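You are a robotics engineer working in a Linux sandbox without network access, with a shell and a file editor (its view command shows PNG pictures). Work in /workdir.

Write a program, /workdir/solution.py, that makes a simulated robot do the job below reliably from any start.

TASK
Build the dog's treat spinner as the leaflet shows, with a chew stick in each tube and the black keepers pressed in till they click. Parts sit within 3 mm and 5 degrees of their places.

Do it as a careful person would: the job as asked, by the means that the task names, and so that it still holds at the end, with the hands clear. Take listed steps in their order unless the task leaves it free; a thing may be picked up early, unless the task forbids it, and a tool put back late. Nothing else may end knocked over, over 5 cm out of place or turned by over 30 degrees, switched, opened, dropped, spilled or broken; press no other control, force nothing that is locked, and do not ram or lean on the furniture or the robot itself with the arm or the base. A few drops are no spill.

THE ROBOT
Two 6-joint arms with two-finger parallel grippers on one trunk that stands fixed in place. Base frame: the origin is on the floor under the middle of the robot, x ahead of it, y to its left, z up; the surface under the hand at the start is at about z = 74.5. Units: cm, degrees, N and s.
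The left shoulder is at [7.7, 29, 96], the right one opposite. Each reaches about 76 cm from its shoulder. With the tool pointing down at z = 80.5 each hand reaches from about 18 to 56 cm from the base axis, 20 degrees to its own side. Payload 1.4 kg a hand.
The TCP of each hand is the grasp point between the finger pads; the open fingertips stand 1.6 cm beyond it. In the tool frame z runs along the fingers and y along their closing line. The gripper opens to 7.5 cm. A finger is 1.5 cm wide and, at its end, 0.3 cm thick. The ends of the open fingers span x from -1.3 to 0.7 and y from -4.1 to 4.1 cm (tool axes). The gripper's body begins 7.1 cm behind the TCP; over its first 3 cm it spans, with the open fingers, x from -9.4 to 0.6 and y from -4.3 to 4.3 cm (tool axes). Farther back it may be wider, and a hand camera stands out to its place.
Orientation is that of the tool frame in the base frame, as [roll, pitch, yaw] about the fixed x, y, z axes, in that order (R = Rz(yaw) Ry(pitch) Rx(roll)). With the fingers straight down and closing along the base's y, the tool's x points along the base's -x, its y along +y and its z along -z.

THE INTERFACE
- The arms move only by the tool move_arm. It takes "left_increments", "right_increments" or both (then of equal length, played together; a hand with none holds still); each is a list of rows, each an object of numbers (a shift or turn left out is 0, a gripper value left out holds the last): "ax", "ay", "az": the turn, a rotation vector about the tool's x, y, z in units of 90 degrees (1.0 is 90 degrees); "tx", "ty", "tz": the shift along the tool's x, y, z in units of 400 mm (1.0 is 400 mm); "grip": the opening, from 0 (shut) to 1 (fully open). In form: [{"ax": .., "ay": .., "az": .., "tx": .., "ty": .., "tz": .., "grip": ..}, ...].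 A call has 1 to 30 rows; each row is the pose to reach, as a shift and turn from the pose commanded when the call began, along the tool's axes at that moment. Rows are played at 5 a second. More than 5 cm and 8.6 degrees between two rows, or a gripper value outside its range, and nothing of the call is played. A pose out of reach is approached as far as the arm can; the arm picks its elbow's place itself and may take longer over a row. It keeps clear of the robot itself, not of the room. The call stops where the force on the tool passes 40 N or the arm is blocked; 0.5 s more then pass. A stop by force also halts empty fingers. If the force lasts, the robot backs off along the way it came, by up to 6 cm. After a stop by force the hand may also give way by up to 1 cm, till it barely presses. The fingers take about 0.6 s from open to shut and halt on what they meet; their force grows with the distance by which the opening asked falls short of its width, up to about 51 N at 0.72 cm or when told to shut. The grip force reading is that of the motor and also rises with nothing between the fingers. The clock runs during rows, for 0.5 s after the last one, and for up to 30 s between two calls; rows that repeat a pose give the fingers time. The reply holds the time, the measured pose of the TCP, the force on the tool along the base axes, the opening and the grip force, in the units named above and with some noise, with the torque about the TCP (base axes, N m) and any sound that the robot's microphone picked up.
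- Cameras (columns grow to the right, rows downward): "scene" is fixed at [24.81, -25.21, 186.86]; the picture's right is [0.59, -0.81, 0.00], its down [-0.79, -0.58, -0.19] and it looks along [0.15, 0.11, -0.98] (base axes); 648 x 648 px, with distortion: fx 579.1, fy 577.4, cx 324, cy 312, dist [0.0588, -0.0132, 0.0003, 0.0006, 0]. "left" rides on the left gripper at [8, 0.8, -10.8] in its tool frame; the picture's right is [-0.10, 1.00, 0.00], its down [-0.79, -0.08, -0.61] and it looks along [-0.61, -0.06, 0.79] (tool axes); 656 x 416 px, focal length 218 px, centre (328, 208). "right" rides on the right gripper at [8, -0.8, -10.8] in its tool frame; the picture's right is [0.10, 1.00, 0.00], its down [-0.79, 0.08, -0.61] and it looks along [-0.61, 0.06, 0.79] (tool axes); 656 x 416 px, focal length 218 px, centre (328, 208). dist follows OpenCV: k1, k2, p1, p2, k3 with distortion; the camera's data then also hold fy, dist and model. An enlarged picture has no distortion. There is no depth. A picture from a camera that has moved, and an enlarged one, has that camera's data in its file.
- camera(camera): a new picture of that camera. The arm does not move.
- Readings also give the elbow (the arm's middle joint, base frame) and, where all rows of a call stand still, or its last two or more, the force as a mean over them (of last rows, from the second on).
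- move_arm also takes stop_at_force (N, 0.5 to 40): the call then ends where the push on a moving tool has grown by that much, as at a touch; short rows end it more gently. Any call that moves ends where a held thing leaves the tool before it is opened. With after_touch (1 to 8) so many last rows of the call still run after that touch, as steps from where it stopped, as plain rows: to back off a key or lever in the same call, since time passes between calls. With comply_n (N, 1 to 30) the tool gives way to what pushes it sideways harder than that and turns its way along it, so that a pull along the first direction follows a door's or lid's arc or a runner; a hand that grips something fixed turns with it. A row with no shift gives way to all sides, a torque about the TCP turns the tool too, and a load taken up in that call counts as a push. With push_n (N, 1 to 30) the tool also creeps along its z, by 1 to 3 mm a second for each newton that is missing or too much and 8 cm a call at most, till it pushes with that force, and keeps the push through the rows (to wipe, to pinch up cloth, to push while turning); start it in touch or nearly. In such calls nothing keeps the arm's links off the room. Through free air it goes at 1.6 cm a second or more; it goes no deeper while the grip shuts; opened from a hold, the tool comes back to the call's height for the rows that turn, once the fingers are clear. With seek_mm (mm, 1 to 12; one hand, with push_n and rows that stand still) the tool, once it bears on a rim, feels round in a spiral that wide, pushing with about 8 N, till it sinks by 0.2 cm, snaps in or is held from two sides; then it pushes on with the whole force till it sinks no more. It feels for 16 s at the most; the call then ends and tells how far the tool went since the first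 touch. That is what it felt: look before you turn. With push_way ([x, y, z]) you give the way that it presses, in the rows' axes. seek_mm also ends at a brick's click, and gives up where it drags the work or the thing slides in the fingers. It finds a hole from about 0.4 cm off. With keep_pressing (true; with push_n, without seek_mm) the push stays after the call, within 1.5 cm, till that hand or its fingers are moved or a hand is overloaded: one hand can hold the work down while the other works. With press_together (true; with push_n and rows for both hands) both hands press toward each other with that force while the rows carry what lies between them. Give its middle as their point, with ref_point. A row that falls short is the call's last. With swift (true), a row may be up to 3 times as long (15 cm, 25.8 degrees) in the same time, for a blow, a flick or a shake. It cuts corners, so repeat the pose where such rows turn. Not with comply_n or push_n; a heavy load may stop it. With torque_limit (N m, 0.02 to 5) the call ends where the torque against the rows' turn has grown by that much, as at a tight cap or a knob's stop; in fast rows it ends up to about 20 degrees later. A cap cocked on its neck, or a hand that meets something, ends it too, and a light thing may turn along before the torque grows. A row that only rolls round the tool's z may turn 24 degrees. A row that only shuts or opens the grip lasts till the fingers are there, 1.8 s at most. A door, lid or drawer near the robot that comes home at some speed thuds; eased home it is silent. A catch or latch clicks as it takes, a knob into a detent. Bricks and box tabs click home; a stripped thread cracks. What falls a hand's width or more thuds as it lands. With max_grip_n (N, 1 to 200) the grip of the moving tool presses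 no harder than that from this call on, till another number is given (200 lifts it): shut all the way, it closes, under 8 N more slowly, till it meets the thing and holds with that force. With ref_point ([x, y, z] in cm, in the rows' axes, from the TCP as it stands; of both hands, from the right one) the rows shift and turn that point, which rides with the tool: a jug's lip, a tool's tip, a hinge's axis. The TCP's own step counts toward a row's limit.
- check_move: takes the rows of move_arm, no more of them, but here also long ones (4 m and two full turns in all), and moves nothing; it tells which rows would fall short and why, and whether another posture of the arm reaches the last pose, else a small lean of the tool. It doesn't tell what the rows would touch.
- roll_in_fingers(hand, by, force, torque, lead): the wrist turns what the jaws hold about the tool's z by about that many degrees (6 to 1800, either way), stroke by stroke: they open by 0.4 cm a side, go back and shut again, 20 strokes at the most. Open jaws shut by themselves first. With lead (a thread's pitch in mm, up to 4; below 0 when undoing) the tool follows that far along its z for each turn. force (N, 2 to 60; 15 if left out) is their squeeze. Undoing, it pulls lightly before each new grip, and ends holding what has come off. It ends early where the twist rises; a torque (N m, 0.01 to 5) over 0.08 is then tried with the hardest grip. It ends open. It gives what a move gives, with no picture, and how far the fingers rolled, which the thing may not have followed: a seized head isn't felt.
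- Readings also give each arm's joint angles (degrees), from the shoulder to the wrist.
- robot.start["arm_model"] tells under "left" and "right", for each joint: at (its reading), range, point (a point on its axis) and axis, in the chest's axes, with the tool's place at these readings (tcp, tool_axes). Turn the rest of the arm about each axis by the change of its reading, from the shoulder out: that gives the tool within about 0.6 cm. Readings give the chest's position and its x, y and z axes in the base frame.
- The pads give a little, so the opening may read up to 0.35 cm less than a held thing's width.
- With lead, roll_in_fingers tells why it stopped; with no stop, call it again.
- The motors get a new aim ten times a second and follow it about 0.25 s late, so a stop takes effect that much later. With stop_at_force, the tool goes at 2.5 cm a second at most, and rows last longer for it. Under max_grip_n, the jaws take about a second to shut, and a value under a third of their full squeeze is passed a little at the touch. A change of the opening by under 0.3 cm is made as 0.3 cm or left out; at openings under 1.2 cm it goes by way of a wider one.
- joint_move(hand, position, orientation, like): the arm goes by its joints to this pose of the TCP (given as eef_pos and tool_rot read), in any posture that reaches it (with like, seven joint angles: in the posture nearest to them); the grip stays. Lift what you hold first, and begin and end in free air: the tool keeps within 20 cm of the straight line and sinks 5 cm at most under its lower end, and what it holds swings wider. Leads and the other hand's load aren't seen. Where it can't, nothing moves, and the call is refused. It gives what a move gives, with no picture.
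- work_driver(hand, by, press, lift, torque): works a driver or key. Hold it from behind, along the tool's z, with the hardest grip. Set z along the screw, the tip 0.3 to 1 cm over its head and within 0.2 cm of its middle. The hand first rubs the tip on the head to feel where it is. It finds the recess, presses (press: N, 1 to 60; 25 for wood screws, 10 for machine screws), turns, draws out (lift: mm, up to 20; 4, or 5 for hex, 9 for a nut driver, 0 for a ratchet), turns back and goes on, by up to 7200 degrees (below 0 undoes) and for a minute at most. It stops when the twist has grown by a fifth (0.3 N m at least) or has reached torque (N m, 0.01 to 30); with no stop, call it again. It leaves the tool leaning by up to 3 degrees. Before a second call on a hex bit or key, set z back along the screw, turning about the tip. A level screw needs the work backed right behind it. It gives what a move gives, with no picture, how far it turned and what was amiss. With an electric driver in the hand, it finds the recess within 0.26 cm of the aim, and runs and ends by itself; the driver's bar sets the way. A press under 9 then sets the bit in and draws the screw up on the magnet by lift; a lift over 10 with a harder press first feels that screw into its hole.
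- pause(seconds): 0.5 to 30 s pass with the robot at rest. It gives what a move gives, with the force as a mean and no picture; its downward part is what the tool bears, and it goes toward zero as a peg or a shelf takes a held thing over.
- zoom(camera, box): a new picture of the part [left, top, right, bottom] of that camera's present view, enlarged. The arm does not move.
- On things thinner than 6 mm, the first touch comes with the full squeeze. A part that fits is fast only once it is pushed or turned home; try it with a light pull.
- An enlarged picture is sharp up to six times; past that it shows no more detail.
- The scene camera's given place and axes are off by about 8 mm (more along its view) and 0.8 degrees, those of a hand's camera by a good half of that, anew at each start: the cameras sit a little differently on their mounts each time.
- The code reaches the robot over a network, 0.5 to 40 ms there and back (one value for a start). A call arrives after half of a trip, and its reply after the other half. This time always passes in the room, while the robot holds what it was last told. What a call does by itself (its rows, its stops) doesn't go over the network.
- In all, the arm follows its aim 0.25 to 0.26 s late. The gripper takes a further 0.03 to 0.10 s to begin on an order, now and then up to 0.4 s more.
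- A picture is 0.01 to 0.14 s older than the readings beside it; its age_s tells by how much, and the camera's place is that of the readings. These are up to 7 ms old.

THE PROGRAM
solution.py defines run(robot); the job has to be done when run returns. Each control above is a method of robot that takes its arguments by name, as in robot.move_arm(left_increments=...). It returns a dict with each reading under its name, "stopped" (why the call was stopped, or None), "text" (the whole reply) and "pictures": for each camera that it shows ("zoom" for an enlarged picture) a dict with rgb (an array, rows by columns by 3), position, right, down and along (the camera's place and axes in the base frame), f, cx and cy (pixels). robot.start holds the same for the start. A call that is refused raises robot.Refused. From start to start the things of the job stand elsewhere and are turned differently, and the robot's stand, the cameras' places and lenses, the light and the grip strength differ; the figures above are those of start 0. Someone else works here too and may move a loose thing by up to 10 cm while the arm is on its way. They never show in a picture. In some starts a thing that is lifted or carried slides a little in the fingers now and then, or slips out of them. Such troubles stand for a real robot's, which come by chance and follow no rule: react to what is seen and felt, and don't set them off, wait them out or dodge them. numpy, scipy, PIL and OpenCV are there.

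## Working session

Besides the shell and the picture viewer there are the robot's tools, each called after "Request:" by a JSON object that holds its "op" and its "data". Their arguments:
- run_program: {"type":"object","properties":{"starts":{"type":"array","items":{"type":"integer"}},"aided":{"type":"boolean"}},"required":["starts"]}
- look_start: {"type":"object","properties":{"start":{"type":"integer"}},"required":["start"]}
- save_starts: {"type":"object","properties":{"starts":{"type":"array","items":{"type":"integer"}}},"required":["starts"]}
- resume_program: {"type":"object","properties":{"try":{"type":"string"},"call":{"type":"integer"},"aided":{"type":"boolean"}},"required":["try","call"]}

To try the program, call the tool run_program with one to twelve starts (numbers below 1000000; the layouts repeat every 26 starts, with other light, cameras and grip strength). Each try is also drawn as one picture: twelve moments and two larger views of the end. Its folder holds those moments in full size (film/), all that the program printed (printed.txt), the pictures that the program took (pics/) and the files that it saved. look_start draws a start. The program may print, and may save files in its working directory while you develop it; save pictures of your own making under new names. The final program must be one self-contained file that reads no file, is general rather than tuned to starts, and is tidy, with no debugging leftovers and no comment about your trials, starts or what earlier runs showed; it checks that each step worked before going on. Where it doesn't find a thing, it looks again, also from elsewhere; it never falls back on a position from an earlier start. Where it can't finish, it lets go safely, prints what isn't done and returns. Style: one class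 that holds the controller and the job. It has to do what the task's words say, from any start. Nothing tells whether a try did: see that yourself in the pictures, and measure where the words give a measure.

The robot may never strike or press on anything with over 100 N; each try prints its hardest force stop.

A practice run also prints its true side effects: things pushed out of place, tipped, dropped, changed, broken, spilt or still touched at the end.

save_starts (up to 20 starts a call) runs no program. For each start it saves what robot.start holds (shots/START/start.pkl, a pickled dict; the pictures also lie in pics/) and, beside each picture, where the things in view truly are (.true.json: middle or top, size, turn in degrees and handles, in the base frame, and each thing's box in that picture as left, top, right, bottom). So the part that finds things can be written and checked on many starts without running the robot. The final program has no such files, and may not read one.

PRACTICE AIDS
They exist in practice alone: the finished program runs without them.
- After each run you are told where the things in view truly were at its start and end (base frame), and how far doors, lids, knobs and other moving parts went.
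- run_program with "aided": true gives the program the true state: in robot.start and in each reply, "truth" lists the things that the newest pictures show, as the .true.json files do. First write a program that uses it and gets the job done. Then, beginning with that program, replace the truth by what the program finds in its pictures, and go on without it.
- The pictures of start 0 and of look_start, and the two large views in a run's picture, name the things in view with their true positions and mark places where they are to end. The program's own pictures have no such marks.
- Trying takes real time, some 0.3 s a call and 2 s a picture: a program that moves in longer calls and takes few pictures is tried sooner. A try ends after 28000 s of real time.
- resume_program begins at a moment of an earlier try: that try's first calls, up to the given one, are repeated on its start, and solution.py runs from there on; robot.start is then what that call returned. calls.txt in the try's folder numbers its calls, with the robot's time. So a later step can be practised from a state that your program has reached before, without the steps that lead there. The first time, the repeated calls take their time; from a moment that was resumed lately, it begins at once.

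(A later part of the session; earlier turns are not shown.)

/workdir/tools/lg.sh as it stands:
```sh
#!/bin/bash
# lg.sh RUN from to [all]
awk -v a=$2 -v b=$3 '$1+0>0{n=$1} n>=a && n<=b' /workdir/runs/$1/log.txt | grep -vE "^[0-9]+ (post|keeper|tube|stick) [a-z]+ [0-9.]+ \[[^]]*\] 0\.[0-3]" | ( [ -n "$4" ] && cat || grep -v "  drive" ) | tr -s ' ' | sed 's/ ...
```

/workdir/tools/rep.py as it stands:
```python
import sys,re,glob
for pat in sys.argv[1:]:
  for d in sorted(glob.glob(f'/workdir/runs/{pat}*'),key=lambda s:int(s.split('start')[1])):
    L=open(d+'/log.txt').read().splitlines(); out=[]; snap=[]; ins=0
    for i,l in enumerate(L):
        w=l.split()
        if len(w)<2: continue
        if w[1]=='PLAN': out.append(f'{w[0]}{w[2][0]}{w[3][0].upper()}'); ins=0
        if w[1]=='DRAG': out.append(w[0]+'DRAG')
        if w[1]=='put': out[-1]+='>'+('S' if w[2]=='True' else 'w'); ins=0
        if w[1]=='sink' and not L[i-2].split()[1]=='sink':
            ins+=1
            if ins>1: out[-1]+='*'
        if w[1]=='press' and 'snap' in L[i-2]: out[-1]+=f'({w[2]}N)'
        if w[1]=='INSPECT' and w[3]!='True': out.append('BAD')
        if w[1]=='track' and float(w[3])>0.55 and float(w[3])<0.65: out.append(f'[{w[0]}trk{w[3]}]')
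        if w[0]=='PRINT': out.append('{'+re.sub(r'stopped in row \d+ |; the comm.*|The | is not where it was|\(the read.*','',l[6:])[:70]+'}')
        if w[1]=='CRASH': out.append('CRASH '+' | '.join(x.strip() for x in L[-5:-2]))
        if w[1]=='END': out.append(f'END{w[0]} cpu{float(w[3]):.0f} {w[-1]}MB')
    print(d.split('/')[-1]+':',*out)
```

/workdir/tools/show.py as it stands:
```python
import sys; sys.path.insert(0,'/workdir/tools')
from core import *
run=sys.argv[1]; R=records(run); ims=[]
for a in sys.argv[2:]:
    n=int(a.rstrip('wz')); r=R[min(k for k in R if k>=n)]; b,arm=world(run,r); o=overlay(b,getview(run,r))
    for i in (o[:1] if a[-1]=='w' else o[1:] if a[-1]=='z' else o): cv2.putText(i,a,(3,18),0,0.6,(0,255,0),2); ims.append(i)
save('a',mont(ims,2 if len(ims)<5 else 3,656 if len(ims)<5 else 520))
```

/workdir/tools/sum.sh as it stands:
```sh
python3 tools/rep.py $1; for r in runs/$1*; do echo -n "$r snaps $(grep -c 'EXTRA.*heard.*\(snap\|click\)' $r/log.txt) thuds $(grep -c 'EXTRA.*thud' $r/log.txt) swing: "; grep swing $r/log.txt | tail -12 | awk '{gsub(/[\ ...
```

```bash
cd /workdir; bash tools/sum.sh 034
```

```text
034_start2021: 42pL>w 64pR>S 97pL>w 119pL>S 153pL {post.} 166pL {post.} 178pL {post.} 190pL {post.} 202pL {post.} 214pL {post.} 226pL {post.} 239pL {post.} 251pL {post.} 263pL {post.} 276pL {post.} 288pL {post.} 300pL {post.} 312pL {post.} 324pL {post.} 336pL {post.} 348pL {post.} 360pL {post.} 372pL>w 401pL>S 433pL>w 454pL>S* 500tR>w 522tL>S 556tR>S 590tR>S 623kL>w 645kL>w 669kR>S(17N) 707kR>w 729kL>w 756kL>S(14N) 792kL>w 814kL>w 838kL>S(14N) 882DRAG {keeper.} 897DRAG {keeper.} 912kL>w 933kL>w 958kL>S(17N) 1000sL>S 1044sR>S 1090sR>S {spinner is built.} END1179 cpu193 656MB
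034_start2023: 43pL 47pL>w 68pR 73pR 76pR>S 107pL>w 130pL>S 165pL {Stopped: (left hand): the held thing left the tool} {post.} 184pL>w 206pL>S>w 233pL>S 264pL 268pL>w 295pL>S 327tR 331tR {Stopped: (right hand): the held thing left the tool} {tube.} 349tR>w 371tR>w 392tR>S* 437tR [440trk0.58]>S 469tR>w 490tR>S 523kL>w 545kL>w 571kR>S(17N) 629kR>w 650kL>w 675kR>S(17N) 733kL>w 758kL>w [783trk0.63] 783kR 800kR>S(17N) 866DRAG 882kL>w 903kL>S>w 930kL>S(14N) 965sR>S 1008sR>S [1049trk0.64] 1057sR>S {Stopped: (right hand): the held thing left the tool} {stick.} 1078sR>S [1134trk0.64] {spinner is built.} END1165 cpu186 628MB
034_start2026: [83trk0.62] 83pR>S 114pL>w 136pL>w 164pL>S 199pL>w 221pL>S 243pL>S* {keeper.} 338pL>w 365pL>S 398tR>w 420tL>S 454tR>S 488tR>w 511tR>S 544kL>w 567kR>S>w 595kR>w 616kR>S(14N) 651kL>w 673kL>w 697kL>S(14N) 759kL>w 781kL>w 802kL>w 826kL>S(14N) 902kL>w 924kL>w [949trk0.64] 949kL>S(17N) 1005sL>S 1055sR>S 1109sR>S {spinner is built.} END1195 cpu173 867MB
034_start2049: 85pL>w 107pR>S 139pL>S* 184pL>w 206pL>S* 250pL>S 270pL>S>w 302pL>S 332tR 336tR>w 358tR>S 391tR>S 424tR [427trk0.56]>w 445tR>S 478kR>w 499kL>w 527kR>S(14N) 564kL>w 586kL>w 610kR>S(14N) 647kL {keeper.} 660kL [663trk0.61]>w 685kL>w 710kR>S(17N) 757DRAG 773kL>w 794kL>S>w 820kL>S(14N) 858sR>S [898trk0.58] 906sR>S 956sR>S [1021trk0.58] {spinner is built.} END1041 cpu143 851MB
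runs/034_start2021 snaps 4 thuds 0 swing: 0.6 0.7 0.7 0.7 0.7 0.8 0.8 0.8 1.6 1.7 1.6 1.7 
runs/034_start2023 snaps 4 thuds 0 swing: 1.5 1.4 1.4 1.4 1.2 1.2 1.3 1.3 0.2 0.1 0.1 0.1 
runs/034_start2026 snaps 4 thuds 0 swing: 0.8 0.8 0.8 0.8 0.6 0.6 0.5 0.5 -0.1 -3.9 -1.2 -2.0 
runs/034_start2049 snaps 4 thuds 0 swing: -0.7 -0.7 -0.7 -0.7 -2.2 -2.2 -2.2 -2.2 -0.7 -0.7 -0.7 -0.7 
```

```bash
cd /workdir && bash tools/lg.sh 034_start2021 150 200; wc -l src/*.py
```

```text
153 track post 0.92 [0.1 -0.01 -0.06 -0.5 -0.33 0.44]
153 INSPECT post True [0.9 0.92] [0.1 -0.01 -0.06 -0.5 -0.33 0.44]
153 PLAN post left 24.2 4.0 [-4.3 39.12 2.59] z [-0.08 0.5 -0.86] x [0.11 -0.85 -0.51] [[0. 0. 1.5]]
157 track post 0.45 [0. 0.11 -0.05 0.21 -0.26 -0.12]
157 track post 0.45 [-0. 0.17 -0.08 0.34 -0.26 -0.12]
PRINT The post is not where it was.
166 track post 0.92 [0. -0. -0.04 0.42 0.26 0.08]
166 track keeper 0.94 [-0.01 -0.01 -0.01 0.33 0.07 -0.3]
166 track keeper 0.86 [0.02 -0.01 -0.05 -0.03 0.36 -0.16]
166 post wood [-4.3 39.1 2.4] 0.79 [-4.29 39.11 2.56] [-0. 1. -0.01]
166 PLAN post left 23.2 4.0 [-4.29 39.11 2.56] z [-0.07 0.5 -0.86] x [0.11 -0.85 -0.51] [[0. 0. 1.5]]
169 track post 0.36 [0.01 0.1 -0.01 0.03 -0. -0.02]
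169 track post 0.37 [0.01 0.13 -0.03 0.14 0.07 -0.]
PRINT The post is not where it was.
178 track post 0.9 [0. 0. 0.01 0.03 0.16 -0.01]
178 track keeper 0.92 [0. 0.01 -0.01 -0.1 0.09 -0.26]
178 post wood [-4.3 39.1 2.4] 0.86 [-4.28 39.11 2.56] [0. 1. -0.01]
178 PLAN post left 22.9 4.0 [-4.28 39.11 2.56] z [-0.06 0.5 -0.86] x [0.11 -0.85 -0.51] [[0. 0. 1.5]]
181 track post 0.37 [-0.01 0.14 -0.02 0.3 0.38 -0.01]
181 track post 0.37 [-0.01 0.17 -0.03 0.38 0.72 0.02]
PRINT The post is not where it was.
190 track post 0.94 [0.02 -0. -0.06 -0.13 -0.52 -0.]
190 track keeper 0.87 [0.02 -0.03 -0.03 -0.13 -0.07 0.14]
190 post wood [-4.3 39.1 2.4] 0.83 [-4.27 39.13 2.54] [0.02 1. -0.01]
190 PLAN post left 22.2 4.0 [-4.27 39.13 2.54] z [-0.07 0.65 -0.76] x [0.11 -0.75 -0.65] [[0. 0.4 0.]]
193 track post 0.55 [-0.03 0.12 0. 0.08 0.89 -0.11]
193 track post 0.54 [-0.03 0.13 -0. 0.06 1.19 -0.1]
PRINT The post is not where it was.
    94 src/10_geom.py
   268 src/20_shapes.py
   158 src/25_grasps.py
   223 src/30_vision.py
   140 src/35_spot.py
   250 src/40_robot.py
   157 src/50_see.py
   138 src/60_find.py
   221 src/70_plan.py
   225 src/80_act.py
   158 src/90_job.py
    50 src/dev.py
    30 src/exp2.py
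    25 src/spy.py
  2137 total
```

```bash
cd /workdir && cat src/80_act.py
```

```text
    # ------------------------------------------------------------ handling parts

    @staticmethod
    def around(part):
        return apply(part.T, box(*(np.abs(part.shape.corners).max(0) + 1.5)))

    def see_hold(self, arm, *focuses, enough=0.65):
        """See how the held part sits in the fingers, searching till it fits well enough. Returns whether it shows."""
        part = arm.held
        view = self.look(arm, self.around(part), *focuses)
        T, hold, least = self.tool(arm), arm.hold, 0.4
        if part.kind == "stick" and abs(unit((view.T - part.T)[:3, 3]) @ part.T[:3, 2]) > 0.95:
            enough = 0  # Seen end on, its rough outline would fit almost any tilt.
        narrow, wide = ((0.15, 0.05, 0.15), (1, 3, 1), None), ((0.8, 0.1, 0.8), (3, 15, 3), self.rng)
        for shifts, turns, rng in (narrow, wide, wide, wide):
            part.T = T @ hold
            share = fit_pose(part, [view], self.things(), spread(shifts, turns, T[:3, :3]), 2 * shifts[0], rng)
            self.note("hold", np.array(view.fit), round(share, 2), difference(inverse(T) @ part.T, hold) * [1, 1, 1, 57, 57, 57])
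            merit = share - 0.15 * min(np.dot(apart(part.T, T @ hold), (1, 3)), 1)
            if merit > least:
                arm.hold, least = inverse(T) @ part.T, merit + 0.01
            if share > (0.9 if rng else enough):
                break
        part.T = T @ arm.hold
        lower = slid_down(part.shape, T, hold, [0] if least > 0.9 * enough else range(-36, 37, 12))
        has_slid = self.prefer(part, [view], lower, spread((0.3, 0.05, 0.3), (1, 5, 1), T[:3, :3]))
        self.check_axis(part, [view])
        arm.hold = inverse(T) @ part.T
        return least > 0.4 or has_slid

    def roomy_opening(self, T, width, part):
        """How far the fingers may open around a part at the tool pose T."""
        obstacles = self.obstacles(part)
        for gap in (1.0, 0.7, 0.45):
            balls = hand_balls(round(float(width), 1), gap + 0.15)
            if clearance(apply(T[None], balls[:, :3]), balls[:, 3], obstacles).min() > 0:
                return width + 2 * gap
        return width + 2 * FINGER_GAP

    def pick(self, plan):
        """Grasp the plan's part and lift it, if it is still where it was and comes to sit well in the fingers."""
        arm, part, planned = plan.arm, plan.part, plan.part.T @ plan.grasp
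        self.note('PLAN', part.kind, arm.name, round(plan.cost, 1), plan.width, part.T[:3, 3], 'z', planned[:3, 2], 'x', planned[:3, 0], apply(plan.grasp, [PAD_POINT]))
        part.failed.append((arm, planned))
        self.travel(arm, self.joints_for(arm, lifted(planned))[0], min(plan.width + 2, FULL_OPENING))
        if not (self.track(part, [self.look(arm, self.around(part))]) or part.seat):
            return self.lose(part)
        T = part.T @ plan.grasp
        if np.dot(apart(T, planned), (1, 5)) > 1.2:
            return
        self.slide(arm, lifted(T), opening=self.roomy_opening(T, plan.width, part))
        self.slide(arm, T, stop_at_force=25)
        self.grip(arm, 0, max_grip_n=self.GRIP_FORCE[part.kind])
        if abs(arm.opening + 0.15 - plan.width) < 0.45:
            arm.held, arm.hold, arm.plan, arm.origin = part, inverse(plan.grasp), plan, T
            self.unseat(part)
            self.slide(arm, lifted(T))
            if self.see_hold(arm):
                part.failed.pop()
                return
            self.slide(arm, T, in_touch=True)
        self.doubted.append(part.T[:3, 3])
        self.let_go(arm, part, plan.width)

    def let_go(self, arm, part, width=0.0):
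        """Open the fingers, lift them off a part and see where it has come to rest."""
        arm.held = None
        self.grip(arm, self.roomy_opening(self.tool(arm), max(width, arm.opening + 0.1), part))
        self.rise(arm, 3.5)
        if not part.seat and not self.track(part, [self.look(arm, self.around(part))]):
            self.lose(part)

    def has_clicked(self, arm):
        """Whether the held part is a keeper that has snapped into its post, and so must not be pulled."""
        return arm.held.kind == "keeper" and self.clicks > arm.plan.clicks and apart(arm.held.T, arm.plan.seat.T)[0] < 2

    def put_back(self, arm):
        arm.held.failed.append((arm, arm.origin))
        self.travel(arm, self.joints_for(arm, shift(3.5 * Z) @ arm.origin)[0])
        self.slide(arm, shift(0.2 * Z) @ arm.origin, 0.5, in_touch=True)
        self.let_go(arm, arm.held)

    def put(self, arm):
        """Bring the held part to the best of its plan's places, or else back, and let go there."""
        part, spot = arm.held, arm.plan.seat
        if not self.has_clicked(arm):
            spot, arm.hold = self.choose_place(arm)
            self.attempts.append((arm.plan, (spot or part).T))
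            if spot is None:
                return self.put_back(arm)
            self.note("put", spot.seat, spot.T[:3, 3], spot.T[:3, 2], "tool z", (spot.T @ inverse(arm.hold))[:3, 2])
            spot.cost, spot.tried = spot.cost + 7, True
            if not self.insert(arm, spot):
                return self.rise(arm, max(0.5, spot.way[2] - (part.T - spot.T)[2, 3]))
        loose = spot.pressed and not (self.has_clicked(arm) or self.press(arm, arm.hold[:3, 3]))
        if loose:
            part.failed.append((arm, self.tool(arm)))
        elif spot.seat:
            part.seat, spot.part = spot, part
        else:
            part.failed.clear()
        self.let_go(arm, part)
        if loose and not self.doubted:
            self.press_top(part, spot)

    def insert(self, arm, spot):
        """Lower the held part into a place, trying beside the aim if it lands on a rim. Returns whether it is in."""
        def tool_at(offset):
            return shift(offset) @ spot.T @ inverse(arm.hold)

        planned = tool_at(spot.way)
        self.travel(arm, self.joints_for(arm, planned)[0])
        self.see_hold(arm)
        margin = self.joints_for(arm, tool_at([spot.way * Z, spot.proud * Z]))[1].min()
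        if margin < -1 or np.dot(apart(tool_at(spot.way), planned), (1, 5)) > 3:
            return False
        if spot.way[0]:
            self.slide(arm, tool_at(spot.way * Z))
        part, ready = arm.held, (max(spot.entry, spot.proud) + 0.5) * Z
        mouth = [mouth_of(spot, part.kind) + box(2.2, 1.5, 1.5)] * (spot.entry > 1)
        # The camera judges distance less well than direction, so most tries lie along its line of sight.
        along = unit((spot.T - self.camera(arm))[:3, 3] * (1, 1, 0))
        tries = ((0, 0), (-1, 0), (1, 0), (0, 0), (0, 1), (0, -1), (-1.8, 0), (1.8, 0),
                 (-1, 1), (1, -1), (-1, -1), (1, 1))
        for k, (a, b) in enumerate(tries):
            aside = 0.2 * (a * along + b * np.cross(Z, along)) * (1, not spot.pressed, 0)
            self.slide(arm, tool_at(aside + ready), 0.5, stop_at_force=25)
            self.see_hold(arm, *mouth, enough=0.65 if k < 2 else 0.95)
            self.slide(arm, tool_at(aside + ready - 0.2 * Z))
            if self.sink(arm, spot, lambda offset: tool_at(aside + offset)):
                if not spot.entry:
                    return True
                self.see_hold(arm, *mouth, enough=0 if part.kind == "stick" else 0.65)
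                if spot.seat and part.kind in ("keeper", "stick"):
                    self.centre(arm, spot)
                self.note("in", difference(part.T, shift(spot.proud * Z) @ spot.T) * [1, 1, 1, 57, 57, 57])
                if within(part.T, shift(spot.proud * Z) @ spot.T, SNUG[part.kind]):
                    return True
            if self.has_clicked(arm) or not spot.entry or arm.misses > 3:
                break
            self.rise(arm, spot.entry + 1.2 - (part.T - spot.T)[2, 3])
        return self.has_clicked(arm)

    def sink(self, arm, spot, tool_at):
        """Go down step by step, wiggling where something resists. Returns whether the part got all the way down."""
        foot = apply(arm.hold, [FOOT[arm.held.kind] * Z * bool(spot.entry)])[0]
        wiggle = rot(2, np.arange(12) * 60 * DEG) @ X * np.r_[[0.25] * 11, 0][:, None]

        def reach(offsets, newtons):
            self.bear(arm, tool_at(offsets), foot, -newtons * Z)
            self.note("sink", np.reshape(offsets, (-1, 3))[-1, 2].round(2), newtons, apply(self.tool(arm) - tool_at(0 * Z), [foot])[0], arm.force)
            return apply(self.tool(arm) - tool_at(0 * Z), [foot])[0, 2]

        first, last = max(spot.entry - 0.45, spot.proud), spot.proud - 0.15 * (not spot.proud)
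        for aim in np.linspace(first, last, min(int((first - last) / 0.45) + 2, 7) if spot.entry else 1):
            height = reach(aim * Z, 0)
            wanted, before = max(aim, spot.proud + 0.1) + 0.33, np.inf
            while wanted < height < before - 0.15:
                reach(wiggle + height * Z, 4)
                before, height = height, reach(aim * Z, 0)
            if height > wanted:
                break
        if height > aim + 0.15:
            self.unsettle(0.1)
            reach((height - 0.05) * Z, 0)
        return height < spot.proud + SNUG[arm.held.kind][2]

    def centre(self, arm, seat):
        """Nudge the held part to the middle of its seat: a keeper along its slot, a stick both ways in its tube."""
        axes, point, gain, step = seat.T[:3, :2], FOOT["stick"] * Z, 0.7, 0.3
        if seat.pressed:
            axes, point, gain, step = seat.T[:3, 1:2], 0 * Z, 1.0, 0.15
        for _ in range(4):
            miss = apply(arm.held.T - seat.T, [point])[0] @ axes
            self.note("centre", miss)
            if np.abs(miss).max() < 0.06 or self.has_clicked(arm):
                break
            self.slide(arm, shift(-axes @ np.clip(gain * miss, -step, step)) @ self.aim(arm), in_touch=True)
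            self.see_hold(arm, enough=0.65 * seat.pressed)

    def press(self, arm, point):
        """Bear down ever harder at a point of the tool's frame, while it stays put. Returns whether it clicks."""
        start, clicks, moved = self.tool(arm), self.clicks, -0.2 * Z
        for newtons in (0, *range(2, self.press_limit + 1, 3)):
            if self.clicks > clicks or np.linalg.norm(arm.force) > 33 or np.linalg.norm(moved) > 0.6 + 0.06 * newtons:
                break
            self.bear(arm, shift(moved * Z) @ start, point, -newtons * Z)
            moved = apply(self.tool(arm) - start, [point])[0]
            self.note("press", newtons, moved, arm.force, self.clicks)
        self.bear(arm, shift(-0.15 * Z) @ start, point, 0 * Z)
        self.press_limit = max(newtons + 3, 20) if self.clicks > clicks else min(self.press_limit + 2, 38)
        self.unsettle(0.1)
        return self.clicks > clicks

    def press_top(self, part, seat):
        """Press a keeper that sits loose in its post home with the shut fingertips."""
        def tool_at(height):
            return pose(R, seat.T[:3, 3] + (KEEPER_TOP + height) * Z - R @ tip)

        choice = within(part.T, seat.T, (0.6, 0.25, 0.5, 6, 6, 6)) and self.plan_top_press(seat)
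        if not choice:
            return
        arm, R, tip = choice
        self.note("TOP", arm.name, R[:, 2], R[:, 0])
        self.travel(arm, self.joints_for(arm, tool_at(2.2))[0], 0)
        for height in (0.8, 0.15):
            self.look(arm, self.around(part))
            self.slide(arm, tool_at(height), 0.5, in_touch=height < 0.5)
        if self.press(arm, tip):
            part.seat, seat.part = seat, part
        self.rise(arm, 2)

    def push(self, part):
        """Push a part that no grasp can reach to a better place, with the shut fingertips."""
        choice = self.plan_push(part)
        if choice is None:
            return
        arm, T, way, after = choice
        self.note("DRAG", part.kind, arm.name, part.T[:3, 3], way, T[:3, 2], apply(T, [FINGERTIP]))
        self.travel(arm, self.joints_for(arm, shift(3 * Z) @ T)[0], 0)
        self.slide(arm, T, 0.5, stop_at_force=15)
        self.slide(arm, shift(way) @ T, 0.5, stop_at_force=15)
        self.slide(arm, shift(way - 0.4 * unit(way)) @ T)
        self.rise(arm, 3)
        part.T, part.failed = after, []
```

```bash
cd /workdir && python3 tools/show.py 034_start2021 156 157 && echo ok; cat src/60_find.py
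```

```text
ok
    # ------------------------------------------------------------ finding parts

    def judge(self, part, views, cov, slack, search=True):
        """Fit a part to the views. Returns how well (0 to 1) its edges, its colour and the room for it then agree."""
        others = self.things(part)
        share = fit_pose(part, views, others, cov, slack, self.rng if search else None)
        # Tubes mirror what is near them, so less of them shows their own colour.
        colour = colour_share(part, views, others) * (2 if part.kind == "tube" else 1)
        return share * min(0.3 + 0.8 * colour, 1) * np.clip(1 - 1.5 * overlap(part, others), 0, 1)

    def best_alike(self, part, views):
        """Try the poses that look much like the part's present one, and keep the best. Returns how well it fits."""
        fits = []
        for T in part.T @ np.array([np.eye(4), *look_alikes(part.kind)]):
            part.T = T
            fits.append((self.judge(part, views, spread(0.3, 8), 0.4, False), part.T))
        part.T = max(fits, key=lambda fit: fit[0])[1]
        return self.judge(part, views, spread(0.3, 5), 0.2, False)

    def prefer(self, part, views, poses, cov):
        """Move a part to about (cov) one of the poses if it clearly fits better there. Returns whether it does."""
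        start = best = part.T
        least = max(self.judge(part, views, cov, 0.3, False) + 0.08, 0.7)
        for T in poses:
            part.T = T
            merit = self.judge(part, views, cov, 0.3, False)
            if merit > least:
                best, least = part.T, merit
        part.T = best
        return best is not start

    def check_axis(self, part, views):
        """See whether a part is turned about its length or shifted along it."""
        poses = [part.T @ move for move in axial_moves(part.kind)]
        self.prefer(part, views, poses, spread((0.1, 0.1, 0.2), (1, 1, 8), part.T[:3, :3]))

    def missing(self):
        """Kinds and colours of the parts whose places are not known."""
        wanted = collections.Counter((kind, colour) for kind in KIT for colour in KIT[kind])
        return wanted - collections.Counter((part.kind, part.colour) for part in self.parts)

    def spot_parts(self, views, low, high, floor):
        """Add the missing parts that the views show between the corners low and high (x, y), a little over floor."""
        low, high = np.r_[np.subtract(low, 7), floor], np.r_[np.add(high, 7), floor + 17.6]
        wanted = list(self.missing())
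        layers = evidence(views, low, high, [colour for _, colour in wanted], self.things())
        for (kind, colour), layer in zip(wanted, layers[EDGE_BINS:]):
            doubtful = []
            tried = [seat.T for seat, _ in self.free_seats(kind) if seat.tried]
            for T in itertools.chain(tried, likely_poses(kind, layers[:EDGE_BINS], layer, low)):
                sunk = max(TABLE_TOP - 0.3 - apply(T, SHAPES[kind].corners)[:, 2].min(), 0)
                part = Record(kind=kind, colour=colour, shape=SHAPES[kind], T=shift(sunk * Z) @ T,
                              seat=None, done=False, checked=False, failed=[])
                # Along the table's edges the floor looks much like a stick.
                inside = min(T[0, 3] - TABLE_FRONT, TABLE_END - abs(T[1, 3]))
                if inside < (1.2 if kind == "stick" else -2) or overlap(part, self.parts) > 0.3:
                    continue
                part.merit = self.judge(part, nearest_views(views, T), spread(0.4, (9, 9, 5)), 0.5)
                if part.merit > 0.35 or (part.merit > 0.1 and len(doubtful) < 2):
                    part.merit = self.best_alike(part, nearest_views(views, T))
                self.note(kind, colour, T[:3, 3].round(1), round(part.merit, 2), part.T[:3, 3].round(2), part.T[2, :3].round(2))
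                (self.parts if part.merit > 0.72 else doubtful).append(part)
                if len(doubtful) > 12 or not self.missing()[kind, colour]:
                    break
            for part in sorted(doubtful, key=lambda part: -part.merit)[:6]:
                if self.missing()[kind, colour] and part.merit > 0.3:
                    part.merit = self.judge(part, nearest_views(views, part.T), spread(0.2, 4), 0.3)
                    afloat = overlap(part, self.things()) < -0.9
                    if part.merit > 0.5 and not afloat and part.T[0, 3] < LEAFLET_FRONT - 4.5:
                        self.parts.append(part)

    def track(self, part, views):
        """Follow a part in new views. Returns whether it is still about where it was."""
        start = part.T
        for cov, slack, search in ((spread((0.2, 0.2, 0.1), (1, 1, 3)), 0.25, False), (spread(0.7, 10), 0.7, True)):
            part.T = start
            merit = self.judge(part, views, cov, slack, search)
            self.note("track", part.kind, round(merit, 2), difference(part.T, start) * [1, 1, 1, 57, 57, 57])
            if merit > 0.55:
                if not part.seat:
                    self.check_axis(part, views)
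                return True
        part.T = start
        return False

    def lose(self, part):
        print(f"The {part.kind} is not where it was.")
        self.parts = [other for other in self.parts if other is not part]
        self.doubted.append(part.T[:3, 3])
        self.unseat(part)

    @staticmethod
    def unseat(part):
        if part.seat:
            part.seat.part = None
        part.seat, part.checked = None, False

    def take_stock(self, views, low, high):
        """Find anew the loose parts between the corners low and high (x, y), in the views that could be located."""
        def beyond(part):
            return np.abs(part.T[:2, 3].clip(low, high) - part.T[:2, 3]).max()

        views = [view for view in views if any(view.fit)]
        if not views:
            return
        for part in [part for part in self.parts if not (part.seat or beyond(part))]:
            if not self.track(part, nearest_views(views, part.T)):
                self.lose(part)
            elif part.failed:
                self.best_alike(part, nearest_views(views, part.T))
        if self.missing():
            self.spot_parts(views, low, high, TABLE_TOP - 0.8)
        tops = [part.T[:2, 3] for part in self.parts if part.seat and beyond(part) < 4]
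        if self.missing() and tops:
            self.spot_parts(views, np.min(tops, 0) - 4, np.max(tops, 0) + 4, 11.2)
        if not self.missing():
            self.doubted.clear()

    def search_around(self, middle):
        """Look from three sides at the place where a part was last seen."""
        views = [self.look_from(np.r_[middle[:2], 1], offset, 15) for offset in ((-9, 0, 36), (4, 9, 36), (4, -9, 36))]
        self.take_stock(views, middle[:2] - 13, middle[:2] + 13)

    def survey(self):
        """Locate the board and the arms, and look at the whole length of the table, each time along another line."""
        x, views = self.SURVEY_LINES[self.surveys], []
        self.surveys += 1
        for arm in self.arms:
            self.rest(arm)
        self.find_board()
        for arm in self.arms:
            for k in range(5 * self.calibrate(arm)):
                views.append(self.look_from(np.array([x, 12 * k * SIDE[arm.name], 1]), (6 * (-1) ** k, 0, 38), 15, arm))
        self.take_stock(views, (x - 17, -60), (x + 22, 58))

    def note(self, *words):
        pass
```

```bash
cd /workdir && cat src/70_plan.py src/90_job.py
```

```text
    # ------------------------------------------------------------ planning

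    def obstacles(self, ignored=None):
        """The table, the things on it, the leaflet, the robot's own plate and the ironing board on the left."""
        blocks = [box(200, 200, (-2, TABLE_TOP))]
        blocks += [apply(thing.T, block) for thing in self.things(ignored) for block in thing.shape.blocks]
        blocks += [np.vstack([box((LEAFLET_FRONT, 45), 30, (-1, 0)), box((31, 45), 30, (29, 30))]),
                   apply(self.stand(), box((-10, 16.5), 43, (85, 89.5))), box((-100, 29), (57.5, 120), (0, 13.5))]
        return [column(block) for block in blocks]

    def hand_costs(self, arm, T, width, ways, obstacles, gap=FINGER_GAP, least_margin=3.0, least_room=0.0):
        """How awkward tool poses are (inf: impossible), judged by reach, also ways off them, and by room."""
        cost = np.full(len(T), np.inf)
        extremes = np.array([(8.6, 0, -12, 2.7), (-9.4, 0, -5, 0), (-4.4, 0, -16.6, 4.2)])
        lowest = (extremes[:, :3] @ T[:, 2, :3].T - extremes[:, 3:]).min(0) + T[:, 2, 3]
        k = np.flatnonzero((lowest > TABLE_TOP) & (T[:, 2, 2] < 0.1))
        q, margin = self.joints_for(arm, T[k])
        for way in ways:
            keep = margin > least_margin
            k, q = k[keep], q[keep]
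            margin = np.minimum(margin[keep], self.joints_for(arm, shift(way) @ T[k])[1] + 1.5)
        keep = margin > least_margin
        k, q, margin = k[keep], q[keep], margin[keep]
        for w in np.unique(width[k]):
            same = width[k] == w
            balls = hand_balls(round(float(w), 1), gap)
            links, radii = arm_balls(arm.name, q[same])
            room = np.minimum(clearance(apply(np.float32(T[k[same]]), balls[:, :3]), balls[:, 3], obstacles),
                              clearance(apply(self.stand(), links), radii, obstacles))
            tight = 0.7 * (np.exp(-room.clip(-1) / 0.25) - np.exp(-4)).sum(1)
            cost[k[same]] = np.where(room.min(1) > least_room, tight + 7 * np.exp(-margin[same] / 3.3), np.inf)
        return cost

    def place_costs(self, spot, holds, obstacles, arms=None, **limits):
        """Cost of having a part at a place, for each arm (rows) and each way to hold it (columns)."""
        T = shift(spot.proud * Z) @ spot.T @ holds.T
        ways = [spot.way] + [spot.way * Z] * bool(spot.way[0])
        level = np.abs(T[:, 2, 1]) < 0.6
        cost = np.full((len(arms or self.arms), len(T)), np.inf)
        for row, arm in zip(cost, arms or self.arms):
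            row[level] = self.hand_costs(arm, T[level], holds.width[level], ways, obstacles, **limits)
        if spot.entry:
            k = np.flatnonzero(np.isfinite(cost).any(0))
            cost[:, k] += self.guiding_costs(spot, holds.kind, T[k])
        return cost + spot.cost

    def guiding_costs(self, spot, kind, T):
        """To guide a part in, the camera has to look down on the place freely; to press, the tool stands steep."""
        camera, mouth = T @ self.arms[0].mount, mouth_of(spot, kind)
        sight = apply(inverse(camera), [np.r_[mouth[:2], BASE_TOP]])[:, 0]
        eyes, built = camera[:, :3, 3], [part for part in self.parts if part.seat]
        return (np.interp(np.arctan2(-sight[:, 1], sight[:, 2]) / DEG, (30, 45, 60), (0, 5, 15))
                + np.interp(eyes[:, 2] - T[:, 2, 3], (0, 4), (15, 0)) + 4 * hidden(eyes, mouth, built)
                + np.interp(np.hypot(*(eyes - mouth).T[:2]), (5, 12), VIEW_COSTS.get(kind, (0, 0)))
                + spot.pressed * np.interp(-T[:, 2, 2], (0.3, 0.6, 0.8, 1), (8, 3, 1, 0)))

    def stations(self, part, obstacles):
        """Free places where a part can wait for another grasp: holes and level ground, dearer with each visit."""
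        reach = {"post": 4.5, "keeper": 2.2, "tube": 2.4, "stick": 4.0}[part.kind]
        grid = np.array([(x, y, z) for z, half_x, half_y in ((0, 15.5, 39), (BASE_TOP, 6.5, 11.5))
                         for x in np.arange(-half_x + 1, min(half_x, 10)) for y in np.arange(-half_y, half_y)])
        low, beside_holes = grid[:, 2] == 0, np.abs(grid[:, 0]) - 1.4
        grid[~low] = apply(self.base.T, grid[~low])
        room = clearance(grid[:, None] + 0.3 * Z, 0, [o for o in obstacles if o.high[2] > BASE_TOP + 0.1], 9.0).min(1)
        room[low] = clearance(grid[low, None], 0, obstacles[2:], 9.0).min(1)
        if part.kind != "post":
            room[~low] = np.minimum(room[~low], beside_holes[~low])
        from_robot = apply(inverse(self.stand()), grid)
        merit = np.minimum(room, reach + 3) - 0.1 * np.abs(from_robot[:, 0] - 40) - 0.02 * np.abs(from_robot[:, 1])
        merit[room < 2.6] = -np.inf
        flat, lying, upturned = rot(0, 90 * DEG), rot(1, 90 * DEG), rot(0, np.pi)
        rests = {"post": [(flat, 0.9, 0), (lying, 2.0, 4)],
                 "keeper": [(flat, 0.9, 0), (lying, 2.0, 4), (upturned, 1.2, 4)],
                 "tube": [(np.eye(3), 4.75, 0), (lying, 1.9, 1), (upturned, 4.75, 4)],
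                 "stick": [(lying, 1.0, 3)]}[part.kind]
        rests = [(R, height, cost) for R, height, cost in rests if cost < 4 or abs(R[2] @ part.T[2, :3]) > 0.8]
        found = []
        for _ in range(10):
            k = np.argmax(merit)
            if merit[k] == -np.inf:
                break
            merit[np.linalg.norm((grid - grid[k]) * (1, 1, 3), axis=1) < 9] = -np.inf
            for R, height, cost in rests:
                yaws = np.arange(0, 180, 45) if abs(R[2, 2]) > 0.5 else np.arange(0, 360, 30 if R[2, 1] > 0.5 else 45)
                T = pose(rot(2, yaws * DEG) @ R, grid[k] + height * Z)
                around = [o for o in obstacles if o.high[2] > grid[k, 2] + 0.1]
                free = clearance(apply(T, part.shape.skin) * (1, 1, 0), 0, around).min(1) > 0.6
                found += [place(one, cost, proud=0.08) for one in T[free]]
        holes, height, depth = {"post": (POST_RACK, 4.6, 1.6), "keeper": (KEEPER_RACK, 0.2, 1.0),
                                "tube": ([], 0, 0), "stick": (CUPS, 4.8, 2.0)}[part.kind]
        others = obstacles[len(self.board.shape.blocks) + 1:]
        for hole in holes:
            T = shift(hole + height * Z)
            if clearance(apply(T[None], part.shape.skin), 0, others).min() > 0.4:
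                found.append(place(T, 1.0, depth, 0.3, (0, 0, depth + 1.8)))
        for spot in found:
            spot.cost += 2 * max(sum(likeness(T, spot.T) for _, T in self.attempts) - 1, 0)
        return found

    def in_the_way(self, part, T, margin):
        """The other loose parts that come within margin of a part at the pose T, or lie over it."""
        skin = apply(T[None], part.shape.skin)
        return [other for other in self.parts if other is not part and not other.seat
                and clearance(skin, 0, [column(apply(other.T, other.shape.corners))], margin + 1).min() < margin]

    def repeats(self, holds):
        """For each arm (rows) and way to hold a part (columns), how often it was repeated since the last progress."""
        turns = len(like_turns(holds.kind))
        count = np.zeros((2, len(holds.T) // turns))
        for plan, _ in self.attempts:
            if plan.part.kind == holds.kind:
                count[int(plan.arm is self.arms[1])] += likeness(holds.T, plan.grasp).reshape(turns, -1).max(0)
        return np.tile((count - 1).clip(0), turns)

    def plan(self, part, seat, aside=None):
        """The cheapest chain of grasps that brings a part to the seat, or else away from the points aside.

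        Returns the first arm and grasp, the chain's cost, and all places with what it costs to go on from them.
        """
        obstacles, holds, step = self.obstacles(part), grasps(part.kind), 4.0
        grasping = holds.cost + step * (1 + self.repeats(holds))
        here = self.place_costs(place(part.T, way=(0, 0, 3.5)), holds, obstacles) + grasping
        here[np.array([self.joints_for(arm, lifted(part.T @ holds.T))[1] < 1.5 for arm in self.arms])] = np.inf
        here += 2 * step * len(self.in_the_way(part, shift(2 * Z) @ part.T, -0.2))
        for arm, T in part.failed:
            here[int(arm is self.arms[1])] += step * likeness(part.T @ holds.T, T)
        if not np.isfinite(here).any() or (aside is None and self.in_the_way(part, seat.T, 0.2)):
            return None

        def costs(spot):
            """The part may arrive in any of its like turns."""
            cost = self.place_costs(spot, holds, obstacles).reshape(2, len(like_turns(part.kind)), -1)
            return np.float32(np.tile(cost.min(1), cost.shape[1]))

        seat.cost, places = 0.0, [seat]
        if aside is not None:
            places = [spot for spot in self.stations(part, obstacles)
                      if np.hypot(*(aside - spot.T[:3, 3]).T[:2]).min() > 13]
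        onward, values = functools.reduce(np.minimum, map(costs, places), np.inf), np.zeros(len(places))
        if aside is None and (here + onward).min() > 2 * step + 1 and (waits := self.stations(part, obstacles)):
            direct, leaving = onward, np.array([costs(spot) - spot.cost for spot in waits])
            arrivals = [(k, spot, leaving[k] + spot.cost) for k, spot in enumerate(waits)]
            for hops in range(6):
                if hops == 3 and (here + onward).min() > 6 * step:
                    arrivals += [(k, tilted, costs(tilted))
                                 for k, spot in enumerate(waits) for tilted in askew(spot, part)]
                values = (leaving + onward + grasping).min((1, 2))
                onward = functools.reduce(np.minimum, (cost + values[k] for k, _, cost in arrivals), direct)
            places, values = places + [spot for _, spot, _ in arrivals], np.r_[0, [values[k] for k, _, _ in arrivals]]
        total = here + onward
        row, k = np.unravel_index(np.argmin(total), total.shape)
        if not np.isfinite(total[row, k]):
            return None
        return Record(part=part, seat=seat, arm=self.arms[row], grasp=holds.T[k], width=holds.width[k],
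                      cost=total[row, k], places=places, values=values, clicks=self.clicks)

    def choose_place(self, arm):
        """The best of the plan's places for the part as it now sits in the hand, and the like hold to go with it."""
        part, plan, obstacles = arm.held, arm.plan, self.obstacles(arm.held)
        turns = like_turns(part.kind)
        holds = Record(kind=part.kind, T=turns @ inverse(arm.hold), width=np.full(len(turns), plan.width))
        best, least = (None, arm.hold), plan.cost + 12
        for k in np.argsort(plan.values):
            if plan.values[k] >= least:
                break
            spot = plan.places[k]
            cost = self.place_costs(spot, holds, obstacles, [arm], least_margin=1.0, least_room=-0.25)[0]
            if cost.min() + plan.values[k] < least:
                best, least = (spot, inverse(holds.T[np.argmin(cost)])), cost.min() + plan.values[k]
        return best

    def useful_pushes(self, part, obstacles):
        """Pushes (contact point, shift, pose after it) that may leave a part easier to grasp, the best first."""
        holds, body, found = grasps(part.kind), convex(apply(part.T, part.shape.corners)), []
        extent = part.shape.corners.max(0)
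        half_length = part.T[:3, np.argmax(extent)] * extent.max()
        shoulders = apply(self.stand(), [(6, 30 * side, 96) for side in SIDE.values()])[:, None, :2]
        for angle, length, share in itertools.product(np.arange(0, 360, 22.5), (3, 6), (-0.7, 0, 0.7)):
            ahead, inner = rot(2, angle * DEG) @ X, body.centre + share * half_length
            rear = body.planes[body.planes[:, :3] @ ahead < -0.01]
            depths = (rear[:, :3] @ inner + rear[:, 3]) / (rear[:, :3] @ ahead)
            if unit(rear[np.argmin(depths), :2]) @ ahead[:2] > -0.8:
                continue
            poses = pushed(part, inner - depths.min() * ahead, length * ahead)
            room = clearance(apply(poses, part.shape.skin) + 0.25 * Z, 0, obstacles).min(1)
            far = np.linalg.norm(poses[:, :2, 3] - shoulders, axis=2).min(0).clip(48)
            far += 10 * (TABLE_FRONT + 8 - poses[:, 0, 3]).clip(0)
            grasp = np.min(self.place_costs(place(poses[-1]), holds, obstacles) + holds.cost)
            cost = min(grasp, 12) + 1.5 * (far[-1] - far[0]) - 3 * room[-1] - 10 * min(room.min() - min(room[0], 0), 0)
            if cost < 13 and room.min() > min(room[0], 0) - 0.3:
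                found.append((cost + self.rng.normal(), inner - depths.min() * ahead, length * ahead, poses[-1]))
        return [push[1:] for push in sorted(found, key=lambda push: push[0])]

    def plan_push(self, part):
        """An arm, its tool's pose beside a part, a useful shift and the part's pose after it, or None."""
        R, tilt = fingertip_turns(30)
        obstacles, everything, shut = self.obstacles(part), self.obstacles(), np.zeros(len(R))
        ground = apply(part.T, part.shape.corners)[:, 2].min()
        pushes = self.useful_pushes(part, obstacles)
        for (contact, way, after), height, gap in itertools.product(pushes, (-0.3, 0.4), (1.5, 0.8)):
            tip = np.minimum(contact, (np.inf, np.inf, ground + 2)) + height * Z - gap * unit(way)
            T, way = pose(R, tip - R @ FINGERTIP), way + (gap - 0.5) * unit(way)
            cost = np.array([self.hand_costs(arm, T, shut, [3 * Z], everything, 0) + tilt + sum(
                self.hand_costs(arm, shift(share * way) @ T, shut, [3 * Z], obstacles, 0) for share in (0.35, 0.7, 1))
                for arm in self.arms])
            row, k = np.unravel_index(np.argmin(cost), cost.shape)
            if np.isfinite(cost[row, k]):
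                return self.arms[row], T[k], way, after
        return None

    def plan_top_press(self, seat):
        """An arm, its tool's orientation and the corner of its shut fingertips to press a keeper's top, or None."""
        R, tilt = fingertip_turns(15)
        tips = FINGERTIP - 0.6 * np.sign(R[:, 2, :1].round(3)) * X
        T = pose(R, seat.T[:3, 3] + (KEEPER_TOP + 0.7) * Z) @ shift(-tips)
        obstacles, shut = self.obstacles(), np.zeros(len(T))
        cost = np.array([self.hand_costs(arm, T, shut, [1.5 * Z], obstacles, 0) for arm in self.arms])
        cost += 3 * tilt + 10 * np.abs(R[:, 2, 1])
        row, k = np.unravel_index(np.argmin(cost), cost.shape)
        return (self.arms[row], R[k], tips[k]) if np.isfinite(cost[row, k]) else None


    # ------------------------------------------------------------ the job

    def inspect(self, part):
        """Look at a built part, if need be from several sides. If it is off and bears nothing, it is done anew."""
        seat = part.seat
        for offset in ((-15, 0, 17), (-8, 8, 22), (-8, -8, 22)):
            view = self.look_from(seat.T[:3, 3], offset, 7)
            part.done = self.track(part, [view]) and within(part.T, seat.T, IN_PLACE[part.kind])
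            self.note("INSPECT", part.kind, part.done, np.array(view.fit), difference(part.T, seat.T) * [1, 1, 1, 57, 57, 57])
            if part.done:
                self.attempts.clear()
                break
        part.checked, part.T = True, seat.T
        upon = {"post": "tube", "tube": "keeper", "keeper": "keeper"}.get(part.kind)
        bears = any(other.part and apart(other.T, seat.T)[0] < 6 for other in self.seats.get(upon, ()))
        if not (part.done or bears):
            self.lose(part)
        elif part.kind == "stick":
            self.balance(self.moving, part)

    def balance(self, arm, stick):
        """Watch the tube around a stick swing. If it swings far, the stick is off centre and is set in anew."""
        seat, angles = stick.seat, []
        hanger = min(self.seats["tube"], key=lambda other: apart(other.T, seat.T)[0])
        swing = 6 * DEG * np.r_[-FOOT["tube"] * hanger.T[:3, 0], hanger.T[:3, 1]]
        cov = spread(0.07, 0.5) + np.outer(swing, swing)
        for _ in range(4):
            view = self.look(arm, self.around(stick))
            tube = Record(shape=HUNG_TUBE, T=hanger.T)
            share = fit_pose(tube, [view], self.things(hanger.part), cov, 0.4, self.rng)
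            self.note("swing", round(share, 2), difference(tube.T, hanger.T) * [1, 1, 1, 57, 57, 57])
            if share > 0.55:
                angles.append(difference(tube.T, hanger.T)[3:] @ hanger.T[:3, 1] / DEG)
        widest = np.abs(angles).max(initial=0)
        stick.done = widest < 5
        if widest > SWING_LIMIT and seat.resets < 3 and (plan := self.plan(stick, seat)):
            seat.resets, stick.checked = seat.resets + 1, False
            self.pick(plan)
            if plan.arm.held:
                seat.on_base = shift(-0.04 * np.clip(np.mean(angles), -4, 4) * X) @ seat.on_base

    def free_seats(self, kind):
        """The empty seats of a kind, with their colours, in order towards the side where such parts lie."""
        order = 1 if kind in ("tube", "stick") else -1
        return [(seat, colour) for seat, colour in zip(self.seats[kind], KIT[kind]) if not seat.part][::order]

    def make_room(self, part, seat):
        """Set aside what keeps a part from being grasped or built in, or else push the part clear."""
        for other in self.in_the_way(part, shift(-3 * Z) @ seat.T, 3) + self.in_the_way(part, part.T, 2):
            plan = self.plan(other, seat, np.array([part.T[:3, 3], seat.T[:3, 3]]))
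            if plan:
                return self.pick(plan)
        part = (self.in_the_way(part, seat.T, 0.2) + [part])[0]
        self.doubted.append(part.T[:3, 3])
        self.push(part)

    def fetch(self, kind):
        """Pick up the part of a kind that is easiest to build in next."""
        pairs = []
        for seat, colour in self.free_seats(kind):
            loose = [part for part in self.parts if (part.kind, part.colour) == (kind, colour) and not part.seat]
            for part in loose:
                if not seat.pressed and any(within(T, seat.T, IN_PLACE[kind]) for T in part.T @ like_turns(kind)):
                    part.seat, seat.part = seat, part
                    return None
            plans = [plan for part in loose if (plan := self.plan(part, seat))]
            if plans:
                return self.pick(min(plans, key=lambda plan: plan.cost))
            pairs += [(part, seat) for part in loose]
        self.stalls += 1
        part, seat = pairs[self.stalls // 3 % len(pairs)]
        if self.stalls % 3 == 1:
            self.doubted += [part.T[:3, 3]] + [other.T[:3, 3] for other in self.in_the_way(part, seat.T, 0.2)]
        else:
            self.make_room(part, seat)

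    def step(self):
        """Do the next thing that the job needs. Returns False once nothing more can be done."""
        holder = next((arm for arm in self.arms if arm.held), None)
        unchecked = next((part for part in self.parts if part.seat and not part.checked), None)
        kind = next((kind for kind in KIT if self.free_seats(kind)), None)
        at_hand = any(part.kind == kind and not part.seat for part in self.parts)
        astray = any(arm.misses > 3 for arm in self.arms)
        if not (astray or self.missing()):
            self.surveys = 0
        if holder:
            self.put(holder)
        elif astray and self.surveys == len(self.SURVEY_LINES):
            return False
        elif astray:
            self.survey()
        elif self.doubted:
            self.search_around(self.doubted.pop())
        elif unchecked:
            self.inspect(unchecked)
        elif self.missing() and self.surveys < (2 if at_hand else len(self.SURVEY_LINES)):
            self.survey()
        elif at_hand and self.stalls < 30:
            self.fetch(kind)
        else:
            return False
        return True

    def recover(self):
        """After a stop, see whether the hand still holds its part, and get it out of touch."""
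        arm = self.moving
        self.read(self.robot.pause(seconds=1))
        self.unsettle(0.3)
        if arm.held and self.has_clicked(arm):
            self.slide(arm, shift(0.2 * Z) @ self.tool(arm), in_touch=True)
            return
        if arm.held and arm.opening < EMPTY_OPENING:
            self.lose(arm.held)
            arm.held = None
        elif not arm.held and arm.opening > EMPTY_OPENING:
            self.grip(arm, arm.opening + 0.6)
        self.rise(arm, 3)

    def work(self, step, most):
        """Repeat a step till it has nothing left to do, going on after stops."""
        stopped = False
        for _ in range(most):
            try:
                if stopped:
                    stopped = False
                    self.recover()
                if not step():
                    return
            except (InterruptedError, np.linalg.LinAlgError, self.robot.Refused) as trouble:
                print("Stopped:", trouble)
                stopped = True

    def clear_hands(self):
        """Put down what a hand still holds and take both out of the way. Returns whether more is left to do."""
        for arm in self.arms:
            if arm.held and self.has_clicked(arm):
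                self.put(arm)
            elif arm.held:
                self.put_back(arm)
        for arm in self.arms:
            self.rest(arm)
        return False

    def build(self):
        """Do the whole job, look at the sticks and their tubes once more, and clear the hands."""
        self.work(self.step, 300)
        for part in self.parts:
            part.checked &= part.kind != "stick"
        self.work(self.step, 40)
        self.work(self.clear_hands, 5)
        undone = [f"{kind} {k + 1}" for kind in KIT for k, seat in enumerate(self.seats[kind])
                  if not (seat.part and seat.part.done)]
        print("Not in place, counting from the left: " + ", ".join(undone) if undone else "The spinner is built.")


def run(robot):
    SpinnerBuilder(robot).build()
```

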